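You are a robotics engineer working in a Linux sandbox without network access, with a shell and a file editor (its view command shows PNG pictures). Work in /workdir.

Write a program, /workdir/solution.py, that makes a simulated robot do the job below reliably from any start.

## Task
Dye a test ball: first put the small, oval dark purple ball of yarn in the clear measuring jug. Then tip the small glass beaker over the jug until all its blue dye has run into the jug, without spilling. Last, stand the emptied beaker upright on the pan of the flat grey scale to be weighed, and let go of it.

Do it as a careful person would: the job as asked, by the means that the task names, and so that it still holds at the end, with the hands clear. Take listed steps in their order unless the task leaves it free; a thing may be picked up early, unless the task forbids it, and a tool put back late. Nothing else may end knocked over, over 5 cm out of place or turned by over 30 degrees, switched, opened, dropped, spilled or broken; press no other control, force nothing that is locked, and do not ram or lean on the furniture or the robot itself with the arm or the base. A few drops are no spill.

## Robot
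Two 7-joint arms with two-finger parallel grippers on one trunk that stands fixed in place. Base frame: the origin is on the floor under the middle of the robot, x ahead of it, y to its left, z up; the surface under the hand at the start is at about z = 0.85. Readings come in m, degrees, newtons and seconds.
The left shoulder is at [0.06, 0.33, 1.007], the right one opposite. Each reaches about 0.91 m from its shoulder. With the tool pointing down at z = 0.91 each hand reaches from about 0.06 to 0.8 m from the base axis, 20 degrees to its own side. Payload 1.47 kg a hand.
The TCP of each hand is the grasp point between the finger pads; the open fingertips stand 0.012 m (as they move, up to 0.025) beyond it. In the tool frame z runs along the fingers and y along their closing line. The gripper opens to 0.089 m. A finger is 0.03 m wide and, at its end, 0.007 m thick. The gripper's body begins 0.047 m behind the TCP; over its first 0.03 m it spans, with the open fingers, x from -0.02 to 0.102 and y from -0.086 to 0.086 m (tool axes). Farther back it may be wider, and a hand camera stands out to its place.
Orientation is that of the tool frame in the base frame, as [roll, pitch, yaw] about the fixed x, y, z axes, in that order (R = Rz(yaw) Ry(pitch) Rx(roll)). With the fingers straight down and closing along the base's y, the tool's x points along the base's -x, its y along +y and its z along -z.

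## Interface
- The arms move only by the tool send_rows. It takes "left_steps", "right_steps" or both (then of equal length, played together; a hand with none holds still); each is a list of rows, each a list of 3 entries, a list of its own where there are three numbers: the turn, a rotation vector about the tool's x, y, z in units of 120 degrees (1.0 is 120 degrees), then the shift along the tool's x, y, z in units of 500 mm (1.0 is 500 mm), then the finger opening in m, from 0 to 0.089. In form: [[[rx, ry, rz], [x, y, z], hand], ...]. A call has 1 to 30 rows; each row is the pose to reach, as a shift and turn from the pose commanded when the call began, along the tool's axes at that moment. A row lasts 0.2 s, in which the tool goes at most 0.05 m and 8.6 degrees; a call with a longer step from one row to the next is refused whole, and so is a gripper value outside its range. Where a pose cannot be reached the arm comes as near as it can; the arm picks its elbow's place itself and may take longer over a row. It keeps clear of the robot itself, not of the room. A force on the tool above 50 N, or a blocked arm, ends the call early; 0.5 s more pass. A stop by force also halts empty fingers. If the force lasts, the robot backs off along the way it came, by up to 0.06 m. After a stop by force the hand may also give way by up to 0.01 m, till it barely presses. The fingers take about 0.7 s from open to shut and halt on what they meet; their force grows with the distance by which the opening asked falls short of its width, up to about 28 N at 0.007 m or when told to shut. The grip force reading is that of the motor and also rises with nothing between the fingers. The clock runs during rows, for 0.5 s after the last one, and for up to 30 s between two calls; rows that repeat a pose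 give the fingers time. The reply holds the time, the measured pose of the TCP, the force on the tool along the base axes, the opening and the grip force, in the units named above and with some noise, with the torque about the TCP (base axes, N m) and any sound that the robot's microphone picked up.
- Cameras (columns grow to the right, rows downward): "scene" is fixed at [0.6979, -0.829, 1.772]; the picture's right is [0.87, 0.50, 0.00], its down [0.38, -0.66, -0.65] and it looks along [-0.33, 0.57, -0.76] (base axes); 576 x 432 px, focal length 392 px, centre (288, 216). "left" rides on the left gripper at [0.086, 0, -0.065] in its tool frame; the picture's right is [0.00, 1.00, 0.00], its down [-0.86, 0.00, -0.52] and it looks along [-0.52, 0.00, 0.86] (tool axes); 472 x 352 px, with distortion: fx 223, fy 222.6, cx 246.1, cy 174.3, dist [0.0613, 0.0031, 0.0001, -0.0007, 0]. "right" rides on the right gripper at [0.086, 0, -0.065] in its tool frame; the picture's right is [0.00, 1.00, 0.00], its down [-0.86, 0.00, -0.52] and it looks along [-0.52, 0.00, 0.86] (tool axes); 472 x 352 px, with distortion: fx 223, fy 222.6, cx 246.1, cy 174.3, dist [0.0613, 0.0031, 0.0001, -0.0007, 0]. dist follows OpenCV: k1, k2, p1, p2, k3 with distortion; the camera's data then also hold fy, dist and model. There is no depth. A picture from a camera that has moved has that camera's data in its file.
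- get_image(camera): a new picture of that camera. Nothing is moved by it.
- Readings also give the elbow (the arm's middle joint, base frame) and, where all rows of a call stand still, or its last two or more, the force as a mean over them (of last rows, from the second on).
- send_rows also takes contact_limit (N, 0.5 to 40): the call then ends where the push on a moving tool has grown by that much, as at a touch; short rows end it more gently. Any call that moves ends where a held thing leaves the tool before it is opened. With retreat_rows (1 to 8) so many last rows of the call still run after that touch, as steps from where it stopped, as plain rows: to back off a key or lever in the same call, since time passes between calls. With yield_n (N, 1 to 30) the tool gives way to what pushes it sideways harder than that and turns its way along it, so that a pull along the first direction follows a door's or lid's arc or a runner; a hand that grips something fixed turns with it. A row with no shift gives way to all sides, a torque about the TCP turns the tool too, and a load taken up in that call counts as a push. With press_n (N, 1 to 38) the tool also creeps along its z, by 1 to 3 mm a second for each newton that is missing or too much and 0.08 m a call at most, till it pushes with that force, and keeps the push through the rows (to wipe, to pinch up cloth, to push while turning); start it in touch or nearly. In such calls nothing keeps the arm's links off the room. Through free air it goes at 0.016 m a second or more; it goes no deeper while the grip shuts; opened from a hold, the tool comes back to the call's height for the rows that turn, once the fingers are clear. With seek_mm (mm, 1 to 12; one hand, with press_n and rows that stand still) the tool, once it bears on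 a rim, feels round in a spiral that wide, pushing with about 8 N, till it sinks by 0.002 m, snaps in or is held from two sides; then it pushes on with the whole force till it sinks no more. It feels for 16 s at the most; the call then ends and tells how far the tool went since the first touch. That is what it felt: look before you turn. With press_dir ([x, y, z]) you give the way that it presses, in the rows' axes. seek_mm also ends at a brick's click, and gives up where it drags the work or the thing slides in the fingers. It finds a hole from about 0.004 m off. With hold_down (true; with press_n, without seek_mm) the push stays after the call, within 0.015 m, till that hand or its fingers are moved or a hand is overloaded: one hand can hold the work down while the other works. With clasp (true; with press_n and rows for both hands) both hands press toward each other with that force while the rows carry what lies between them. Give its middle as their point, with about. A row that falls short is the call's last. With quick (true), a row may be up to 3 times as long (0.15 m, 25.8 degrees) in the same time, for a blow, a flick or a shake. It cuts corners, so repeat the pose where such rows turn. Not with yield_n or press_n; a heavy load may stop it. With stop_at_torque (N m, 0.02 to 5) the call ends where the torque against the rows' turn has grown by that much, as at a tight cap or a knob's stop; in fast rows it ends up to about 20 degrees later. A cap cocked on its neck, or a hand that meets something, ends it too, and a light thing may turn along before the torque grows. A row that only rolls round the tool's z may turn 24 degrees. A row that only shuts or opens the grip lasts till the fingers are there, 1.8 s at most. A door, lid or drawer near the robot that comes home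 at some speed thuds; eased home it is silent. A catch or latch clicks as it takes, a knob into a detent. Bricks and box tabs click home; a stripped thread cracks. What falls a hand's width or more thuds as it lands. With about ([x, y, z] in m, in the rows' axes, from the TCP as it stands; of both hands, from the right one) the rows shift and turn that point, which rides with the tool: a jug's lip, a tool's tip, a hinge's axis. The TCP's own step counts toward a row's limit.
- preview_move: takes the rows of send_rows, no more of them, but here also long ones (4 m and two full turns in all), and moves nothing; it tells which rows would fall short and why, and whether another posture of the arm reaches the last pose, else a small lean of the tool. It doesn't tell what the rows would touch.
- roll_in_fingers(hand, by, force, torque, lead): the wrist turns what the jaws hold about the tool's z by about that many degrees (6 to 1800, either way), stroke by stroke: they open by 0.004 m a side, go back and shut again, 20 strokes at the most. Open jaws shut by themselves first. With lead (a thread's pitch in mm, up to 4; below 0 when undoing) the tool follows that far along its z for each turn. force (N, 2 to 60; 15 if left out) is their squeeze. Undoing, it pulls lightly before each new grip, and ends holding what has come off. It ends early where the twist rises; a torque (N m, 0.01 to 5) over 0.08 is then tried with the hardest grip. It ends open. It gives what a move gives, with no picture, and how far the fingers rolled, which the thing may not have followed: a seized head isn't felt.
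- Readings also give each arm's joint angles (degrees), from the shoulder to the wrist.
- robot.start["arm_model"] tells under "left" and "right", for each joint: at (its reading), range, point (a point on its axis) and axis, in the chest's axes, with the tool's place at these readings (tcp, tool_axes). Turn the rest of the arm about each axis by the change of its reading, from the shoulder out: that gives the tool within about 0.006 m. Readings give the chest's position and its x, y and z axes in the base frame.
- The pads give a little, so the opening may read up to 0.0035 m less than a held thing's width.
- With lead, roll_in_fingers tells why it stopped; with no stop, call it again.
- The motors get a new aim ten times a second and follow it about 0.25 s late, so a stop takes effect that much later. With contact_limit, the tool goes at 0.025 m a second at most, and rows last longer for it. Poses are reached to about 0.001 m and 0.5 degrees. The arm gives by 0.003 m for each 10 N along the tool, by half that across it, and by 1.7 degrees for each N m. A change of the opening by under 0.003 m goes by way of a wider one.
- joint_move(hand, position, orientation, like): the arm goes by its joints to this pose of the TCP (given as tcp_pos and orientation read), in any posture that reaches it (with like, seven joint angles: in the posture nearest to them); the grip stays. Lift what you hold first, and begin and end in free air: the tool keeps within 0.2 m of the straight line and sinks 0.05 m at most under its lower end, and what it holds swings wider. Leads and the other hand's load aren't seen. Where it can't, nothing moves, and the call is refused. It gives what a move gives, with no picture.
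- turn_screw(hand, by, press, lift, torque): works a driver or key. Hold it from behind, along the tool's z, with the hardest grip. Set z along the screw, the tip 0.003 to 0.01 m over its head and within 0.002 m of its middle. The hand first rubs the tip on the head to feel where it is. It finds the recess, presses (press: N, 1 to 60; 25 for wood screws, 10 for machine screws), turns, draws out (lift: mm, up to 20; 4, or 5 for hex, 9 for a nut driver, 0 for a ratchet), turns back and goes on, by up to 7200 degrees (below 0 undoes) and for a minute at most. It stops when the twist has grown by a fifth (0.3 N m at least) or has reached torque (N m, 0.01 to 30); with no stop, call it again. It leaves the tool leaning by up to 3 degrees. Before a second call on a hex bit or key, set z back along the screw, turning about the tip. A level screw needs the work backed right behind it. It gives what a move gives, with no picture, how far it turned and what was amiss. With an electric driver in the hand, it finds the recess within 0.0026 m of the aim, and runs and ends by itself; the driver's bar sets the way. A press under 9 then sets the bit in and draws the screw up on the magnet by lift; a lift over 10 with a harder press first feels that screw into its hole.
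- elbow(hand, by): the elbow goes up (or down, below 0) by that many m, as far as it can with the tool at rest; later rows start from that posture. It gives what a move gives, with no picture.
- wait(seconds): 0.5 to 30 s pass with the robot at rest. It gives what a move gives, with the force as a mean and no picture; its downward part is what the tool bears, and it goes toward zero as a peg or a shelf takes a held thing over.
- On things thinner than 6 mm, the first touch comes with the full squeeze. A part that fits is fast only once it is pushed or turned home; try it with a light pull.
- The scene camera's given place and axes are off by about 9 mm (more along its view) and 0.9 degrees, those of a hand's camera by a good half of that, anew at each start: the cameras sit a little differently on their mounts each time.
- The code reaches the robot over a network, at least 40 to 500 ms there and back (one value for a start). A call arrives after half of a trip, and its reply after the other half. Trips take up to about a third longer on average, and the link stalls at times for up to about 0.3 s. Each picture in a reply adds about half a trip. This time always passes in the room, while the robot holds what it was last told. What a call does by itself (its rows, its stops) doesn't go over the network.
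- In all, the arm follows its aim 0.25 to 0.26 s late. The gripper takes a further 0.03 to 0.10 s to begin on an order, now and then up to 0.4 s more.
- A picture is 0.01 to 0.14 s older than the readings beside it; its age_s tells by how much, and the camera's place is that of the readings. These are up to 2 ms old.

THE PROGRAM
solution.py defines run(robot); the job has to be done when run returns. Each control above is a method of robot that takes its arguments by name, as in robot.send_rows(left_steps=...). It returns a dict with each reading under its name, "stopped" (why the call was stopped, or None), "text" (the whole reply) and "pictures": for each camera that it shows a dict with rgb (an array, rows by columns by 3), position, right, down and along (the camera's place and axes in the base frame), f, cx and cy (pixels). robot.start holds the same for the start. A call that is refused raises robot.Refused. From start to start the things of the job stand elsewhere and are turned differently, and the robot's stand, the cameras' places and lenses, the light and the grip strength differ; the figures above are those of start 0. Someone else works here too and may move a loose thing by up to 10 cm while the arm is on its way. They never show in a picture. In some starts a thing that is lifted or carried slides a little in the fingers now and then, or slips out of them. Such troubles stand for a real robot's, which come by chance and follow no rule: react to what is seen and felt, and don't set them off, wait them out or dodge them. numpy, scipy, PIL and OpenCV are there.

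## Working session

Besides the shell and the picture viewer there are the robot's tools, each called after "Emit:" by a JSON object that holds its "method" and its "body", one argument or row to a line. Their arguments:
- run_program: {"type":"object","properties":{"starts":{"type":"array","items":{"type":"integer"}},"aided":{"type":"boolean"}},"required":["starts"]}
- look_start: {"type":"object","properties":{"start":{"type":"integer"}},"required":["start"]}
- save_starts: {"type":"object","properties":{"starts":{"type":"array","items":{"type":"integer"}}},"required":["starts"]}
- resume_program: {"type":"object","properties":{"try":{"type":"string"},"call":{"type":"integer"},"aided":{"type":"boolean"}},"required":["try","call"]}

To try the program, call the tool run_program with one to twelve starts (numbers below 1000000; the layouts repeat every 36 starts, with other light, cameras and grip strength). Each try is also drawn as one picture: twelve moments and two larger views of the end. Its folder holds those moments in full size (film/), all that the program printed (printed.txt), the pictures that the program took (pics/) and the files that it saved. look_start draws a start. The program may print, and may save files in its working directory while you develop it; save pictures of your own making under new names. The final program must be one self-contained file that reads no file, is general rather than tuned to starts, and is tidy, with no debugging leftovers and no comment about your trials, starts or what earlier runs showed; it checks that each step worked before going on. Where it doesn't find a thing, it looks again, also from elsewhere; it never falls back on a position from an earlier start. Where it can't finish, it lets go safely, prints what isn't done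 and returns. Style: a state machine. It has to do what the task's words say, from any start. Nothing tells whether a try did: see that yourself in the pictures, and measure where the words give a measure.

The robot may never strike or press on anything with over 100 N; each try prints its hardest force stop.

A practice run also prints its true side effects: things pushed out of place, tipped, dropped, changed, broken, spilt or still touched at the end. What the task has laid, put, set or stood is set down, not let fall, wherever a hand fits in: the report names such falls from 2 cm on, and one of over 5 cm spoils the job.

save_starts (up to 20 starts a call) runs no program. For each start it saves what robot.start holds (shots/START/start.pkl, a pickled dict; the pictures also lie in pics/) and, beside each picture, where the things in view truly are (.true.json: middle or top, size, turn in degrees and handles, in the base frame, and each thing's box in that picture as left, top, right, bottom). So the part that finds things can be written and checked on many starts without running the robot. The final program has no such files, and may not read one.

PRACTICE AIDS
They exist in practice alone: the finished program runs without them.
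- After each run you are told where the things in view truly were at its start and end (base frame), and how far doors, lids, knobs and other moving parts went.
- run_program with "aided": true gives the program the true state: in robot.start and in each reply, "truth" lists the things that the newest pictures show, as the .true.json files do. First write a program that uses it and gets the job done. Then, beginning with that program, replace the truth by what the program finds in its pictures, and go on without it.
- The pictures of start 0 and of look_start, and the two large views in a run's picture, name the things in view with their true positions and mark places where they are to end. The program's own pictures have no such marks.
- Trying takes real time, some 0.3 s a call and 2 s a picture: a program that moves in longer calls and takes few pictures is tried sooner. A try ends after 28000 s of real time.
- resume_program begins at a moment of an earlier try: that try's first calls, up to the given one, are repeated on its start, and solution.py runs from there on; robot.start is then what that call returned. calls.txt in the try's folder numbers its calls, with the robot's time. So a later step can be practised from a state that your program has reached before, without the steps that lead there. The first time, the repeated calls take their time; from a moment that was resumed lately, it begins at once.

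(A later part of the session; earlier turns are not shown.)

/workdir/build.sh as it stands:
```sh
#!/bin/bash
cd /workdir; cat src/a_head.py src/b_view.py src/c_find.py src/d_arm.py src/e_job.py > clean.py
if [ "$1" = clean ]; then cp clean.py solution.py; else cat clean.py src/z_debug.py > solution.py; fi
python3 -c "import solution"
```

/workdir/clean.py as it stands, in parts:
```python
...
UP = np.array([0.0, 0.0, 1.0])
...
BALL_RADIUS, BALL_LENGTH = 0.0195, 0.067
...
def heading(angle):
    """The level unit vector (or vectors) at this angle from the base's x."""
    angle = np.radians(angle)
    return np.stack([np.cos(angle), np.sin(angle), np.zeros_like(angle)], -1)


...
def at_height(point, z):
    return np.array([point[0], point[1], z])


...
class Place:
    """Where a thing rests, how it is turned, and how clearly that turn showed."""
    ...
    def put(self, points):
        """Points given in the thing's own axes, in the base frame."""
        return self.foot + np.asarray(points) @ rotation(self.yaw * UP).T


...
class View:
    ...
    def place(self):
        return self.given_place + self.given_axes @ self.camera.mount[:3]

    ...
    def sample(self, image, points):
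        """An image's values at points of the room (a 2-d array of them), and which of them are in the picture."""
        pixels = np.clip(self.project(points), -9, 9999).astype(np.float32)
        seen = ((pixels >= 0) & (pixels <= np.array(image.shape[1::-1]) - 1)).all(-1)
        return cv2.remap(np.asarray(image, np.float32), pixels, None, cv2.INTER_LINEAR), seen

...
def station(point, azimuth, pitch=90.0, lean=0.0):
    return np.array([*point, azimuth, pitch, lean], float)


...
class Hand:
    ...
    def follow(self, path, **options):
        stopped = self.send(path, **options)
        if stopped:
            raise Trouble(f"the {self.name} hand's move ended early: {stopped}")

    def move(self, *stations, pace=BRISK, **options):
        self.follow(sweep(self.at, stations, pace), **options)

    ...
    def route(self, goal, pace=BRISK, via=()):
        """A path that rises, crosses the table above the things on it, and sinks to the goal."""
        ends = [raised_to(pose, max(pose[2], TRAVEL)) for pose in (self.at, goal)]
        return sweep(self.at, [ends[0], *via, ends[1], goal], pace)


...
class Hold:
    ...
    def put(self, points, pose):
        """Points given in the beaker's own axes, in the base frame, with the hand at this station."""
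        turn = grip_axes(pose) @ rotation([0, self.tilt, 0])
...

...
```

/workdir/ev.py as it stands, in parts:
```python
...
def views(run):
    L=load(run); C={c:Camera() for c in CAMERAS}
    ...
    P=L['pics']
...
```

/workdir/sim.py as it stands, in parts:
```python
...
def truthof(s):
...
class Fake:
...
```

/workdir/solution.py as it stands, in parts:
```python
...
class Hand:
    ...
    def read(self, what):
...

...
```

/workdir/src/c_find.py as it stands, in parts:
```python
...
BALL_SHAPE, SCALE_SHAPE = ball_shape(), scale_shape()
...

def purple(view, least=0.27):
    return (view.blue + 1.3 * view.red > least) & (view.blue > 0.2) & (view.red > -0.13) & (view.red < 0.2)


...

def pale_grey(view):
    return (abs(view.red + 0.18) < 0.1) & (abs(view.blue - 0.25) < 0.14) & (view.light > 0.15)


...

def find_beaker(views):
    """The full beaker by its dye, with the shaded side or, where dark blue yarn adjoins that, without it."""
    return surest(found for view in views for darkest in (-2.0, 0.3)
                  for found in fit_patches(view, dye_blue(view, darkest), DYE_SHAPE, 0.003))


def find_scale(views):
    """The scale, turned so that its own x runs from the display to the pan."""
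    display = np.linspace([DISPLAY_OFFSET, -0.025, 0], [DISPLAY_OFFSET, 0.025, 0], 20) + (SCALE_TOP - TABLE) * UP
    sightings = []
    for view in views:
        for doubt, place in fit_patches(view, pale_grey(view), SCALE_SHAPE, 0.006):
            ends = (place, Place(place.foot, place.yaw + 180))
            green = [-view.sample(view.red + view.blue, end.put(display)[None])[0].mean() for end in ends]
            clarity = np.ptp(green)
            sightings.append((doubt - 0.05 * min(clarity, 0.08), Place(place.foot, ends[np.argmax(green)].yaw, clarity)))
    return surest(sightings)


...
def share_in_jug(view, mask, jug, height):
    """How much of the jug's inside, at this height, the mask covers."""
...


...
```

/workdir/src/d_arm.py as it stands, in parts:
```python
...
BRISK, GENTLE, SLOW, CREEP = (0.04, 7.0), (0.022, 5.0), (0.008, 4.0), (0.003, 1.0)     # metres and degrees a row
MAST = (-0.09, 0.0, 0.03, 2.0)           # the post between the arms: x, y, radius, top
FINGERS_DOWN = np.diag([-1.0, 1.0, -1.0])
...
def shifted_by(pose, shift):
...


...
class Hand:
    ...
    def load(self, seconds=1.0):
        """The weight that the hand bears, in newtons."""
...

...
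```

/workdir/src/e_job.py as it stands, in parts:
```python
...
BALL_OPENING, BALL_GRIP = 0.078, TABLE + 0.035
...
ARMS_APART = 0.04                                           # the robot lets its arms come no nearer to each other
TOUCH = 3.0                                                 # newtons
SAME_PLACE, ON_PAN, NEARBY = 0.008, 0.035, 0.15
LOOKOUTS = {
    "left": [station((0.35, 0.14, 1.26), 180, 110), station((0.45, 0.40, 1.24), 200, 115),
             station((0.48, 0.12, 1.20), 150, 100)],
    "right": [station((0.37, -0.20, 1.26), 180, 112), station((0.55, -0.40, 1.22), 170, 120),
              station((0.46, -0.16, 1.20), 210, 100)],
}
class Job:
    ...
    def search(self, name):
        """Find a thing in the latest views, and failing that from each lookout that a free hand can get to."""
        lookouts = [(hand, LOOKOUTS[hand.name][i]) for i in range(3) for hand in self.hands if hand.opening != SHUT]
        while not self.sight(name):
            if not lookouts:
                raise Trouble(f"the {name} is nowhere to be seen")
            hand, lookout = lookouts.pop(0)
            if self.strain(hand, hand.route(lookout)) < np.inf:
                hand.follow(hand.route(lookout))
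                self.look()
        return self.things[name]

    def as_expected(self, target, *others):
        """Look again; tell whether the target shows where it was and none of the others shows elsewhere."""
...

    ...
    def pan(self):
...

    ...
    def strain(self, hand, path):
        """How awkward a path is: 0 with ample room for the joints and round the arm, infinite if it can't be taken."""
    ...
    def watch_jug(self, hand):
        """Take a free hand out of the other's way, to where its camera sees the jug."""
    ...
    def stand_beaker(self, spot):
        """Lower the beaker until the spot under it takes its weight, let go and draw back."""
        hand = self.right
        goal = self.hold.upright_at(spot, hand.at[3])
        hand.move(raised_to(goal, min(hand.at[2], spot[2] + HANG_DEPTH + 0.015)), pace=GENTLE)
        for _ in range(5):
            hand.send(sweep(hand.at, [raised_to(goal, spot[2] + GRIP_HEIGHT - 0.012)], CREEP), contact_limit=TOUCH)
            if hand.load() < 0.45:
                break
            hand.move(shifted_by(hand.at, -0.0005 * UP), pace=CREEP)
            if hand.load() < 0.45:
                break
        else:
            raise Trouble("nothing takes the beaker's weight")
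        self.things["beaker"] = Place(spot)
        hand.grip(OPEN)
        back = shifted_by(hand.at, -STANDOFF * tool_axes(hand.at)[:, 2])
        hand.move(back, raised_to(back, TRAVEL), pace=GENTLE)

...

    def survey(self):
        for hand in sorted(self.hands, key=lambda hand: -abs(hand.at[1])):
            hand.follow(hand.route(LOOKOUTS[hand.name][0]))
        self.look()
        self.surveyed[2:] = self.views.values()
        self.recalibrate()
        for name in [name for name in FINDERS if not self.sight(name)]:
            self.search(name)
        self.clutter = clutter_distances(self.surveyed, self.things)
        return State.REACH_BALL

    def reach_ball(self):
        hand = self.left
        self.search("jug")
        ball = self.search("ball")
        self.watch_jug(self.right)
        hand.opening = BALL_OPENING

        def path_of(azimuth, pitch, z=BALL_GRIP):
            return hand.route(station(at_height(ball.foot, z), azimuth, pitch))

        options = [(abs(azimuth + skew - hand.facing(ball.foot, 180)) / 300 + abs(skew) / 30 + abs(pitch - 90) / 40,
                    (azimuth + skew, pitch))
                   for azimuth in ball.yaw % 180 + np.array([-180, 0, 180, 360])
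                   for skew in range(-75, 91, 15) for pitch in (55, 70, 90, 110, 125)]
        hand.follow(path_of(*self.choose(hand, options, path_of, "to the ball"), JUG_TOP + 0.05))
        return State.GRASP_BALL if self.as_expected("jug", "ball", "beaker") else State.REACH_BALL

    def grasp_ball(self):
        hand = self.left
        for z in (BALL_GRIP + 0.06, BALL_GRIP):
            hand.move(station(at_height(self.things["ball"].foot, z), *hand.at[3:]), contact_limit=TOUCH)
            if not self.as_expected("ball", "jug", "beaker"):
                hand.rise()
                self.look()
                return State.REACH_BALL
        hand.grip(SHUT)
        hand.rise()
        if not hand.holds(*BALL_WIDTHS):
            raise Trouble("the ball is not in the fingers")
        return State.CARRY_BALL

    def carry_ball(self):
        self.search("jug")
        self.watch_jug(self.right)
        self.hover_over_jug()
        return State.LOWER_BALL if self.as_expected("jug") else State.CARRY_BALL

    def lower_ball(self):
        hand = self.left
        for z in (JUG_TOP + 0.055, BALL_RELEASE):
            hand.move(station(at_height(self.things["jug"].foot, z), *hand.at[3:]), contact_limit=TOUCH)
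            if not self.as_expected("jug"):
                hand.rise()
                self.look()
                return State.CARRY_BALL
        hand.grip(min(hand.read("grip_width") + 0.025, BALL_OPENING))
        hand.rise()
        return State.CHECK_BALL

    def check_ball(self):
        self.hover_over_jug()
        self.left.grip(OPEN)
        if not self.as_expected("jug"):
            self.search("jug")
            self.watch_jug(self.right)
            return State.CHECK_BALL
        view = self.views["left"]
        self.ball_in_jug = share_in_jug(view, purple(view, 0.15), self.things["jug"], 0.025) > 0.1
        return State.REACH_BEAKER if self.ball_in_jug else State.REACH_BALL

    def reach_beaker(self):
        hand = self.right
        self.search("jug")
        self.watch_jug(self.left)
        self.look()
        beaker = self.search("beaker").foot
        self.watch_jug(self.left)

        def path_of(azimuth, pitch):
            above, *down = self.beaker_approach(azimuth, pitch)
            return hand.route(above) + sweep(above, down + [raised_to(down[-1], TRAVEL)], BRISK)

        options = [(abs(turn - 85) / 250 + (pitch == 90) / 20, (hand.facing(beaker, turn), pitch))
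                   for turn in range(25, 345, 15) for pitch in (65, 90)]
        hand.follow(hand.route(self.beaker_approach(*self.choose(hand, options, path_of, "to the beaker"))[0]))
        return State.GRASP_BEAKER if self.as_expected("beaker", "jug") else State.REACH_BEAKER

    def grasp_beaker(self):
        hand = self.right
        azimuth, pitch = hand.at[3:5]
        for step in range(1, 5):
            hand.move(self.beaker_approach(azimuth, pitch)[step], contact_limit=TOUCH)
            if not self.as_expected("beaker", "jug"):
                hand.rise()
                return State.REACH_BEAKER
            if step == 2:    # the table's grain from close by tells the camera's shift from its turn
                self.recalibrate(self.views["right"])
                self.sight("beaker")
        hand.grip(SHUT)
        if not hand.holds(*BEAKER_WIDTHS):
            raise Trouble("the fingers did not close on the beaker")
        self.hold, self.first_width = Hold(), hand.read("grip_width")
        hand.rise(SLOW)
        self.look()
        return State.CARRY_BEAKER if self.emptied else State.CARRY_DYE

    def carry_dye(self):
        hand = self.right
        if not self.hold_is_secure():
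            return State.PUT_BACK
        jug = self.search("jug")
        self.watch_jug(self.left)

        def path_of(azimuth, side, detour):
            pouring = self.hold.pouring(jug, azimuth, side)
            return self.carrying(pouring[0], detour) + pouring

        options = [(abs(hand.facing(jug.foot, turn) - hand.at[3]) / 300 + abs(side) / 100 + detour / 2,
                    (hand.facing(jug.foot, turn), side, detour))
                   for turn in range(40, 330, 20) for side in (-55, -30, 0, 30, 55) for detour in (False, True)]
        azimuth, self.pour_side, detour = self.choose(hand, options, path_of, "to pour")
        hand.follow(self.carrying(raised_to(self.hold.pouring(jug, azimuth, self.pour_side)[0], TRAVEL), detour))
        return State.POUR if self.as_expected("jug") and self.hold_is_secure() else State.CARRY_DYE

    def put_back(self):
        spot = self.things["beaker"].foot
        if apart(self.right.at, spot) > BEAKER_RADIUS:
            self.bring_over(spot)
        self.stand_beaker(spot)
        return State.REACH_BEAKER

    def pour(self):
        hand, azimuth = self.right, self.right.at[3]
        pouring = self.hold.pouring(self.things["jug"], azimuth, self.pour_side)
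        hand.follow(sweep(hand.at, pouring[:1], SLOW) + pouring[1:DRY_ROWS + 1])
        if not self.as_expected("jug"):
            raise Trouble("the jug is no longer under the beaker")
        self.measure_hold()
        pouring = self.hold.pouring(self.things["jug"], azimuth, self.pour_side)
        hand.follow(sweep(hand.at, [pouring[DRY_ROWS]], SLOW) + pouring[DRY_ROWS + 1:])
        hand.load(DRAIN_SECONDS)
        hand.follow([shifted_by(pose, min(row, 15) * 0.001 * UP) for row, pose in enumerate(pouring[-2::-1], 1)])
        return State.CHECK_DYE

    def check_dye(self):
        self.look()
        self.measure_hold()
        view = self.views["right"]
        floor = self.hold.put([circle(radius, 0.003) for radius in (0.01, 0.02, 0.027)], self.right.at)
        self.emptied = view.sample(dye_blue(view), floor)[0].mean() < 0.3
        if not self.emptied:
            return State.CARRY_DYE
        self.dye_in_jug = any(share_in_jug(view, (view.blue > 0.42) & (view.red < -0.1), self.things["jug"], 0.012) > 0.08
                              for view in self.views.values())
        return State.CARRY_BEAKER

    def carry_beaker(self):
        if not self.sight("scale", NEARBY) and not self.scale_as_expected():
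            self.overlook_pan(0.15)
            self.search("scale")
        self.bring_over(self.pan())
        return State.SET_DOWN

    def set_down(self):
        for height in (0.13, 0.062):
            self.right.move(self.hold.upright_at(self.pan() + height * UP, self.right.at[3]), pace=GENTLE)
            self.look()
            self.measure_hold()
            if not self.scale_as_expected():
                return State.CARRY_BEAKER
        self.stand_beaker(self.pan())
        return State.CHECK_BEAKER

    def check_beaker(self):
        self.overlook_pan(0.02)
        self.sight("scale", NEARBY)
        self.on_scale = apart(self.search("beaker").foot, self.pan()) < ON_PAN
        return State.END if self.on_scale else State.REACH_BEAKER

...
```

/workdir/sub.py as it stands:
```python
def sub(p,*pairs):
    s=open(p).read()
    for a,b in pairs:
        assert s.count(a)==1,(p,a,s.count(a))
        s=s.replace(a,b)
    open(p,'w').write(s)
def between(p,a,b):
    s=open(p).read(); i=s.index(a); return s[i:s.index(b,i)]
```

```bash
cd /workdir; python3 - <<'E'
from sub import *
sub('src/c_find.py',
('''def find_beaker(views):''','''def ball_fills(view, place):
    """Whether the ball fills this place in a close view, in which its shaded side may be too dark to look purple."""
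    core = place.put(0.8 * BALL_SHAPE + 0.2 * BALL_RADIUS * UP)
    shaded = (view.blue > 0.12) & (view.light < -0.3)
    return view.sample(purple(view) | shaded, core[None])[0].mean() > 0.92


def find_beaker(views):'''))
sub('src/e_job.py',
('''        hand = self.left
        for z in (BALL_GRIP + 0.06, BALL_GRIP):
            hand.move(station(at_height(self.things["ball"].foot, z), *hand.at[3:]), contact_limit=TOUCH)
            if not self.as_expected("ball", "jug", "beaker"):
''','''        hand, ball = self.left, self.things["ball"]
        for z in (BALL_GRIP + 0.06, BALL_GRIP):
            hand.move(station(at_height(ball.foot, z), *hand.at[3:]), contact_limit=TOUCH)
            if not (self.as_expected("jug", "beaker") and ball_fills(self.views["left"], ball)):
'''),
('''             station((0.48, 0.12, 1.20), 150, 100)],''','''             station((0.48, 0.12, 1.20), 150, 100), station((0.21, 0.14, 1.28), 180, 112)],'''),
('''              station((0.46, -0.16, 1.20), 210, 100)],''','''              station((0.46, -0.16, 1.20), 210, 100), station((0.21, -0.18, 1.28), 180, 112)],'''),
("for i in range(3) for hand","for i in range(4) for hand"))
E
./build.sh; cat > t29.py <<'E'
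from sim import *
f=Fake(12,truthof(12)); j=Job(f); j.things=truthof(12)
for h in sorted(j.hands,key=lambda hand:-abs(hand.at[1])): h.follow(h.route(LOOKOUTS[h.name][0]))
for k in range(2):
  for i in range(4):
    for h in j.hands:
        p=h.route(LOOKOUTS[h.name][i]); s=j.strain(h,p); print(i,h.name,s)
        if s<np.inf: h.follow(p)
  j.watch_jug(j.right)
E
python3 t29.py
```

```text
0 left 0.0
0 right 0.0
1 left 0
1 right 0
2 left 0
2 right 0
3 left 0
3 right 0
0 left 0
0 right 0
1 left 0
1 right 0
2 left 0
2 right 0
3 left 0
3 right 0
```

```bash
cd /workdir; ./build.sh; cat src/z_inject.py >> solution.py; echo "_INJ={'ball_by_jug'}" >> solution.py; python3 -c "import solution"
```

```text
(no output)
```

Emit:
{"method": "run_program", "body": {
  "starts": [12,21,2,7],
  "aided": true
}}

```text
start 12: the program ran to its end; ended at 241 s after 158 calls; force stops 0; side effects: none; picture: runs/018_start12/film.png
truly, at the start (base frame, m): damson yarn ball middle [0.483, 0.28, 0.869], turned -90.0 degrees; measuring jug middle [0.384, 0.041, 0.922], turned 55.0 degrees; dye beaker middle [0.598, -0.158, 0.897], turned -164.0 degrees; yarn scale pan top [0.708, -0.399, 0.868], turned -86.0 degrees
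truly, at the end (base frame, m): damson yarn ball middle [0.419, 0.098, 0.882], turned -108.0 degrees; measuring jug middle [0.436, 0.101, 0.922], turned 55.0 degrees; dye beaker middle [0.704, -0.398, 0.915], turned 111.0 degrees; yarn scale pan top [0.708, -0.399, 0.868], turned -86.0 degrees; yarn scale middle [0.69, -0.4, 0.859], turned -86.0 degrees; yarn scale tare button middle [0.608, -0.461, 0.869], slid to -0.0 (shut 0.0, open 0.002); lint roller middle [0.652, -0.549, 0.876], turned 0.0 degrees; lint roller drum middle [0.708, -0.549, 0.876], turned to -0.0 degrees (shut 0.0, open 360.0); stapler arm middle [0.811, -0.6, 0.891], turned to -0.0 degrees (shut 0.0, open 9.0); stapler middle [0.81, -0.6, 0.866], turned 10.0 degrees; bottle yarn ball middle [0.987, -0.413, 0.895], turned 30.0 degrees; threaded madder yarn cop middle [0.75, -0.79, 1.018], turned -90.0 degrees; heather yarn ball middle [0.987, -0.507, 0.895], turned 70.0 degrees; rust yarn cop middle [0.585, 0.525, 0.876], turned 83.0 degrees; ball basket middle [1.03, -0.46, 0.915], turned -90.0 degrees; wad of wool waste middle [0.46, -0.715, 0.857], turned -90.0 degrees
truly, parts that move: yarn scale tare button slides from 0 (shut) to 2 (open) mm: -0 at the start, -0 to -0 on the way, -0 at the end; lint roller drum turns from 0 (shut) to 360 (open) degrees: -0 at the start, -0 to -0 on the way, -0 at the end; stapler arm turns from 0 (shut) to 9 (open) degrees: -0 at the start, -0 to -0 on the way, -0 at the end
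grasp_ball: inj
Done: the ball in the jug, the dye poured into the jug, the beaker standing on the scale

start 21: the program ran to its end; ended at 193 s after 139 calls; force stops 0; side effects: none; picture: runs/018_start21/film.png
truly, at the start (base frame, m): damson yarn ball middle [0.384, 0.28, 0.869], turned -90.0 degrees; measuring jug middle [0.365, 0.061, 0.922], turned 13.0 degrees; dye beaker middle [0.261, -0.232, 0.897], turned 136.0 degrees; yarn scale pan top [0.608, -0.399, 0.868], turned -86.0 degrees
truly, at the end (base frame, m): damson yarn ball middle [0.337, 0.072, 0.882], turned 127.0 degrees; measuring jug middle [0.366, 0.057, 0.922], turned 14.0 degrees; dye beaker middle [0.608, -0.403, 0.915], turned 57.0 degrees; yarn scale pan top [0.608, -0.399, 0.868], turned -86.0 degrees; yarn scale middle [0.59, -0.4, 0.859], turned -86.0 degrees; yarn scale tare button middle [0.508, -0.461, 0.869], slid to -0.0 (shut 0.0, open 0.002); lint roller drum middle [0.608, -0.549, 0.876], turned to -0.0 degrees (shut 0.0, open 360.0); lint roller middle [0.552, -0.549, 0.876], turned 0.0 degrees; stapler arm middle [0.711, -0.6, 0.891], turned to -0.0 degrees (shut 0.0, open 9.0); stapler middle [0.71, -0.6, 0.866], turned 10.0 degrees; bottle yarn ball middle [0.887, -0.413, 0.895], turned 30.0 degrees; heather yarn ball middle [0.887, -0.507, 0.895], turned 70.0 degrees; threaded madder yarn cop middle [0.65, -0.79, 1.018], turned -90.0 degrees; ball basket middle [0.93, -0.46, 0.915], turned -90.0 degrees; moss yarn ball middle [0.794, -0.106, 0.879], turned -172.0 degrees; charcoal marl yarn cop middle [0.756, -0.06, 0.925], turned 80.0 degrees
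truly, parts that move: yarn scale tare button slides from 0 (shut) to 2 (open) mm: -0 at the start, -0 to -0 on the way, -0 at the end; lint roller drum turns from 0 (shut) to 360 (open) degrees: -0 at the start, -0 to -0 on the way, -0 at the end; stapler arm turns from 0 (shut) to 9 (open) degrees: -0 at the start, -0 to -0 on the way, -0 at the end
grasp_ball: inj
Done: the ball in the jug, the dye poured into the jug, the beaker standing on the scale

start 2: the program ran to its end; ended at 253 s after 139 calls; force stops 0; side effects: none; picture: runs/018_start2/film.png
truly, at the start (base frame, m): damson yarn ball middle [0.384, 0.28, 0.869], turned -90.0 degrees; measuring jug middle [0.348, 0.114, 0.922], turned -11.0 degrees; dye beaker middle [0.246, -0.047, 0.897], turned -156.0 degrees; yarn scale pan top [0.608, -0.399, 0.868], turned -86.0 degrees
truly, at the end (base frame, m): damson yarn ball middle [0.313, 0.119, 0.882], turned -49.0 degrees; measuring jug middle [0.348, 0.11, 0.922], turned -11.0 degrees; dye beaker middle [0.613, -0.404, 0.915], turned 96.0 degrees; yarn scale pan top [0.608, -0.399, 0.868], turned -86.0 degrees; yarn scale middle [0.59, -0.4, 0.859], turned -86.0 degrees; yarn scale tare button middle [0.508, -0.461, 0.869], slid to -0.0 (shut 0.0, open 0.002); lint roller drum middle [0.608, -0.549, 0.876], turned to -0.0 degrees (shut 0.0, open 360.0); lint roller middle [0.552, -0.549, 0.876], turned 0.0 degrees; stapler arm middle [0.711, -0.6, 0.891], turned to -0.0 degrees (shut 0.0, open 9.0); stapler middle [0.71, -0.6, 0.866], turned 10.0 degrees; bottle yarn ball middle [0.887, -0.413, 0.895], turned 30.0 degrees; heather yarn ball middle [0.887, -0.507, 0.895], turned 70.0 degrees; rust yarn cop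 middle [0.485, 0.525, 0.876], turned 83.0 degrees; ball basket middle [0.93, -0.46, 0.915], turned -90.0 degrees; moss yarn ball middle [0.794, -0.106, 0.879], turned -172.0 degrees; gorse yarn ball middle [0.973, -0.46, 0.895], turned -50.0 degrees
truly, parts that move: yarn scale tare button slides from 0 (shut) to 2 (open) mm: -0 at the start, -0 to -0 on the way, -0 at the end; lint roller drum turns from 0 (shut) to 360 (open) degrees: -0 at the start, -0 to -0 on the way, -0 at the end; stapler arm turns from 0 (shut) to 9 (open) degrees: -0 at the start, -0 to -0 on the way, -0 at the end
grasp_ball: inj
Done: the ball in the jug, the dye poured into the jug, the beaker standing on the scale

start 7: the program ran to its end; ended at 236 s after 139 calls; force stops 0; side effects: none; picture: runs/018_start7/film.png
truly, at the start (base frame, m): damson yarn ball middle [0.384, 0.28, 0.869], turned -90.0 degrees; measuring jug middle [0.442, 0.119, 0.922], turned -95.0 degrees; dye beaker middle [0.264, 0.002, 0.897], turned 129.0 degrees; yarn scale pan top [0.608, -0.399, 0.868], turned -86.0 degrees
truly, at the end (base frame, m): damson yarn ball middle [0.433, 0.139, 0.882], turned 121.0 degrees; measuring jug middle [0.442, 0.119, 0.922], turned -95.0 degrees; dye beaker middle [0.605, -0.401, 0.915], turned 18.0 degrees; yarn scale pan top [0.608, -0.399, 0.868], turned -86.0 degrees; yarn scale middle [0.59, -0.4, 0.859], turned -86.0 degrees; yarn scale tare button middle [0.508, -0.461, 0.869], slid to -0.0 (shut 0.0, open 0.002); lint roller drum middle [0.608, -0.549, 0.876], turned to -0.0 degrees (shut 0.0, open 360.0); lint roller middle [0.552, -0.549, 0.876], turned 0.0 degrees; stapler arm middle [0.711, -0.6, 0.891], turned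 to -0.0 degrees (shut 0.0, open 9.0); stapler middle [0.71, -0.6, 0.866], turned 10.0 degrees; bottle yarn ball middle [0.887, -0.413, 0.895], turned 30.0 degrees; heather yarn ball middle [0.887, -0.507, 0.895], turned 70.0 degrees; rust yarn cop middle [0.485, 0.525, 0.876], turned 83.0 degrees; threaded madder yarn cop middle [0.65, -0.79, 1.018], turned -90.0 degrees; ball basket middle [0.93, -0.46, 0.915], turned -90.0 degrees; moss yarn ball middle [0.794, -0.106, 0.879], turned -172.0 degrees
truly, parts that move: yarn scale tare button slides from 0 (shut) to 2 (open) mm: -0 at the start, -0 to -0 on the way, -0 at the end; lint roller drum turns from 0 (shut) to 360 (open) degrees: -0 at the start, -0 to -0 on the way, -0 at the end; stapler arm turns from 0 (shut) to 9 (open) degrees: -0 at the start, -0 to -0 on the way, -0 at the end
grasp_ball: inj
Done: the ball in the jug, the dye poured into the jug, the beaker standing on the scale
```

```bash
cd /workdir; grep "TRUE moved" runs/018_start12/log.txt | cut -c1-120; ./build.sh clean; awk 'length>120{print FILENAME":"FNR": "length": "$0}' src/[a-e]*.py; python3 -m pyflakes solution.py 2>&1 | head; python3 - <<'E'
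import ast,re
s=open('/workdir/solution.py').read(); t=ast.parse(s)
names=set()
for n in ast.walk(t):
    if isinstance(n,(ast.FunctionDef,ast.ClassDef)): names.add(n.name)
    if isinstance(n,ast.Name) and isinstance(n.ctx,ast.Store): names.add(n.id)
    if isinstance(n,ast.Attribute) and isinstance(n.ctx,ast.Store): names.add(n.attr)
    if isinstance(n,ast.alias): names.add(n.asname or n.name)
    if isinstance(n,ast.arg): names.add(n.arg)
print([n for n in names if len(re.findall(r'\b'+n+r'\b',s))<2])
E
wc solution.py; grep -n -i "start\b\|trial\|try \|tries\|debug\|open(" solution.py | cut -c1-140
```

```text
  55.4 recover       TRUE moved damson yarn ball [0.299, 0.077, 0.87] -90.0 90
  78.8 reach_ball    TRUE moved measuring jug [0.424, 0.086, 0.922] 55.0 0
  78.8 reach_ball    TRUE moved measuring jug [0.436, 0.101, 0.922] 55.0 0
 115.9 carry_ball    TRUE moved damson yarn ball [0.433, 0.087, 1.091] 100.0 109
 120.9 lower_ball    TRUE moved damson yarn ball [0.435, 0.086, 1.035] 100.0 109
 126.8 lower_ball    TRUE moved damson yarn ball [0.436, 0.086, 0.959] 100.0 109
 135.9 check_ball    TRUE moved damson yarn ball [0.441, 0.084, 0.873] 64.0 90
 208.5 check_dye     TRUE moved damson yarn ball [0.419, 0.098, 0.882] -108.0 90
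 240.1 check_beaker  TRUE moved dye beaker [0.704, -0.398, 0.915] 111.0 0
src/c_find.py:108: 121:             sightings.append((doubt - 0.05 * min(clarity, 0.08), Place(place.foot, ends[np.argmax(green)].yaw, clarity)))
src/c_find.py:128: 121:         return [rim, foot] + [heading(front + side * flank) * (self.foot_radius + flare * rise) + self.height * rise * UP
src/d_arm.py:239: 123:         """The path that tips the beaker, `side` degrees left of ahead, with its lip over the jug and all above the rim."""
src/e_job.py:432: 122:         self.dye_in_jug = any(share_in_jug(view, (view.blue > 0.42) & (view.red < -0.1), self.things["jug"], 0.012) > 0.08
python3.13: No module named pyflakes
[]
 1233  6695 58963 solution.py
87:def climb(score, start, steps):
88:    """The values near `start` that score best, and their score; `score` rates many rows of values at once."""
90:        rows = start + lattice(*[np.unique([-step, 0, step]) / shrink for step in steps])
92:        start = rows[scores.argmax()]
93:    return start, scores.max()
96:def best_of(score, rows, steps, tries):
99:    return max((climb(score, start, steps) for start in rows[np.argsort(-scores)[:tries]]), key=lambda top: top[1])
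318:        start = [*middle, bearing(np.linalg.eigh(np.cov(level.T))[1][:, 1])]
319:        if np.abs(misfit(start)).mean() * size > 0.02:
321:        fit = least_squares(misfit, start, x_scale=[0.01, 0.01, 20], loss="soft_l1")
501:def sweep(start, stations, pace):
505:        change = goal - start
510:            path += [start + change * part for part in done / done[-1]]
511:        start = goal
542:        model = robot.start["arm_model"][name]
780:        readings = dict(robot.start)
783:        self.views = {name: View(self.cameras[name], robot.start["pictures"][name]) for name in CAMERAS}
```

```bash
cd /workdir; python3 - <<'E'
from sub import *
sub('src/c_find.py',
('''            clarity = np.ptp(green)
            sightings.append((doubt - 0.05 * min(clarity, 0.08), Place(place.foot, ends[np.argmax(green)].yaw, clarity)))
''','''            yaw, clarity = ends[np.argmax(green)].yaw, np.ptp(green)
            sightings.append((doubt - 0.05 * min(clarity, 0.08), Place(place.foot, yaw, clarity)))
'''),
('''        return [rim, foot] + [heading(front + side * flank) * (self.foot_radius + flare * rise) + self.height * rise * UP
                              for side in (-1, 1)]
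''','''        flanks = [heading(front + side * flank) * (self.foot_radius + flare * rise) + self.height * rise * UP
                  for side in (-1, 1)]
        return [rim, foot, *flanks]
'''),
('''def pale_grey(view):''','''def veiled_blue(view):
    """The dye as it looks through the jug's wall."""
    return (view.blue > 0.42) & (view.red < -0.1)


def pale_grey(view):'''),
('''def purple(view, least=0.27):
''','''def purple(view, least=0.27):
    """The ball's colour; it is fainter in the jug."""
'''),
('''def pale_grey(view):
''','''def pale_grey(view):
    """The scale's colour."""
'''))
sub('src/d_arm.py',
('''"""The path that tips the beaker, `side` degrees left of ahead, with its lip over the jug and all above the rim."""''',
 '''"""The path that tips the beaker `side` degrees left of ahead, its lip over the jug and clear of the rim."""'''),
("MAST = (-0.09, 0.0, 0.03, 2.0)           #","MAST = (-0.09, 0.0, 0.03, 2.0)          #"))
sub('src/e_job.py',
('''any(share_in_jug(view, (view.blue > 0.42) & (view.red < -0.1), self.things["jug"], 0.012) > 0.08''','''any(share_in_jug(view, veiled_blue(view), self.things["jug"], 0.012) > 0.08'''),
('''TOUCH = 3.0                                                 # newtons
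''','''TOUCH, UNLOADED = 3.0, 0.45                                 # newtons: a touch, and a hand that bears no beaker
'''),
('''            if hand.load() < 0.45:
                break
            hand.move(shifted_by(hand.at, -0.0005 * UP), pace=CREEP)
            if hand.load() < 0.45:
''','''            if hand.load() < UNLOADED:
                break
            hand.move(shifted_by(hand.at, -0.0005 * UP), pace=CREEP)
            if hand.load() < UNLOADED:
'''),
('''    def survey(self):
''','''    def survey(self):
        """Look at the table from above, bring the cameras to agree, and find the things."""
'''),
('''    def reach_ball(self):
''','''    def reach_ball(self):
        """Bring the left hand over the ball, turned to close across it."""
'''),
('''    def grasp_ball(self):
''','''    def grasp_ball(self):
        """Sink onto the ball, looking on the way, and lift it."""
'''),
('''    def carry_ball(self):
''','''    def carry_ball(self):
        """Bring the ball over the jug."""
'''),
('''    def lower_ball(self):
''','''    def lower_ball(self):
        """Take the ball as deep into the jug as the hand fits, and let go."""
'''),
('''    def check_ball(self):
''','''    def check_ball(self):
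        """Look into the jug for the ball."""
'''),
('''    def reach_beaker(self):
''','''    def reach_beaker(self):
        """Bring the right hand over the beaker, on a side from which it can be taken."""
'''),
('''    def grasp_beaker(self):
''','''    def grasp_beaker(self):
        """Come onto the beaker step by step, looking after each, and lift it."""
'''),
('''    def carry_dye(self):
''','''    def carry_dye(self):
        """Bring the full beaker over the jug, if it sits well in the fingers."""
'''),
('''    def put_back(self):
''','''    def put_back(self):
        """Stand the beaker where it was taken from, to be grasped anew."""
'''),
('''    def pour(self):
''','''    def pour(self):
        """Tip the beaker part way, check the aim, then empty it and right it again."""
'''),
('''    def check_dye(self):
''','''    def check_dye(self):
        """See that the dye has left the beaker and is in the jug."""
'''),
('''    def carry_beaker(self):
''','''    def carry_beaker(self):
        """Bring the emptied beaker over the scale's pan."""
'''),
('''    def set_down(self):
''','''    def set_down(self):
        """Stand the beaker on the pan, looking on the way down."""
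'''),
('''    def check_beaker(self):
''','''    def check_beaker(self):
        """See from above that the beaker stands upright on the pan."""
'''))
E
./build.sh; awk 'length>120{print FILENAME":"FNR": "length": "$0}' src/[a-e]*.py; OMP_NUM_THREADS=1 python3 sim.py | grep -v "| *$"
```

```text
(no output)
```

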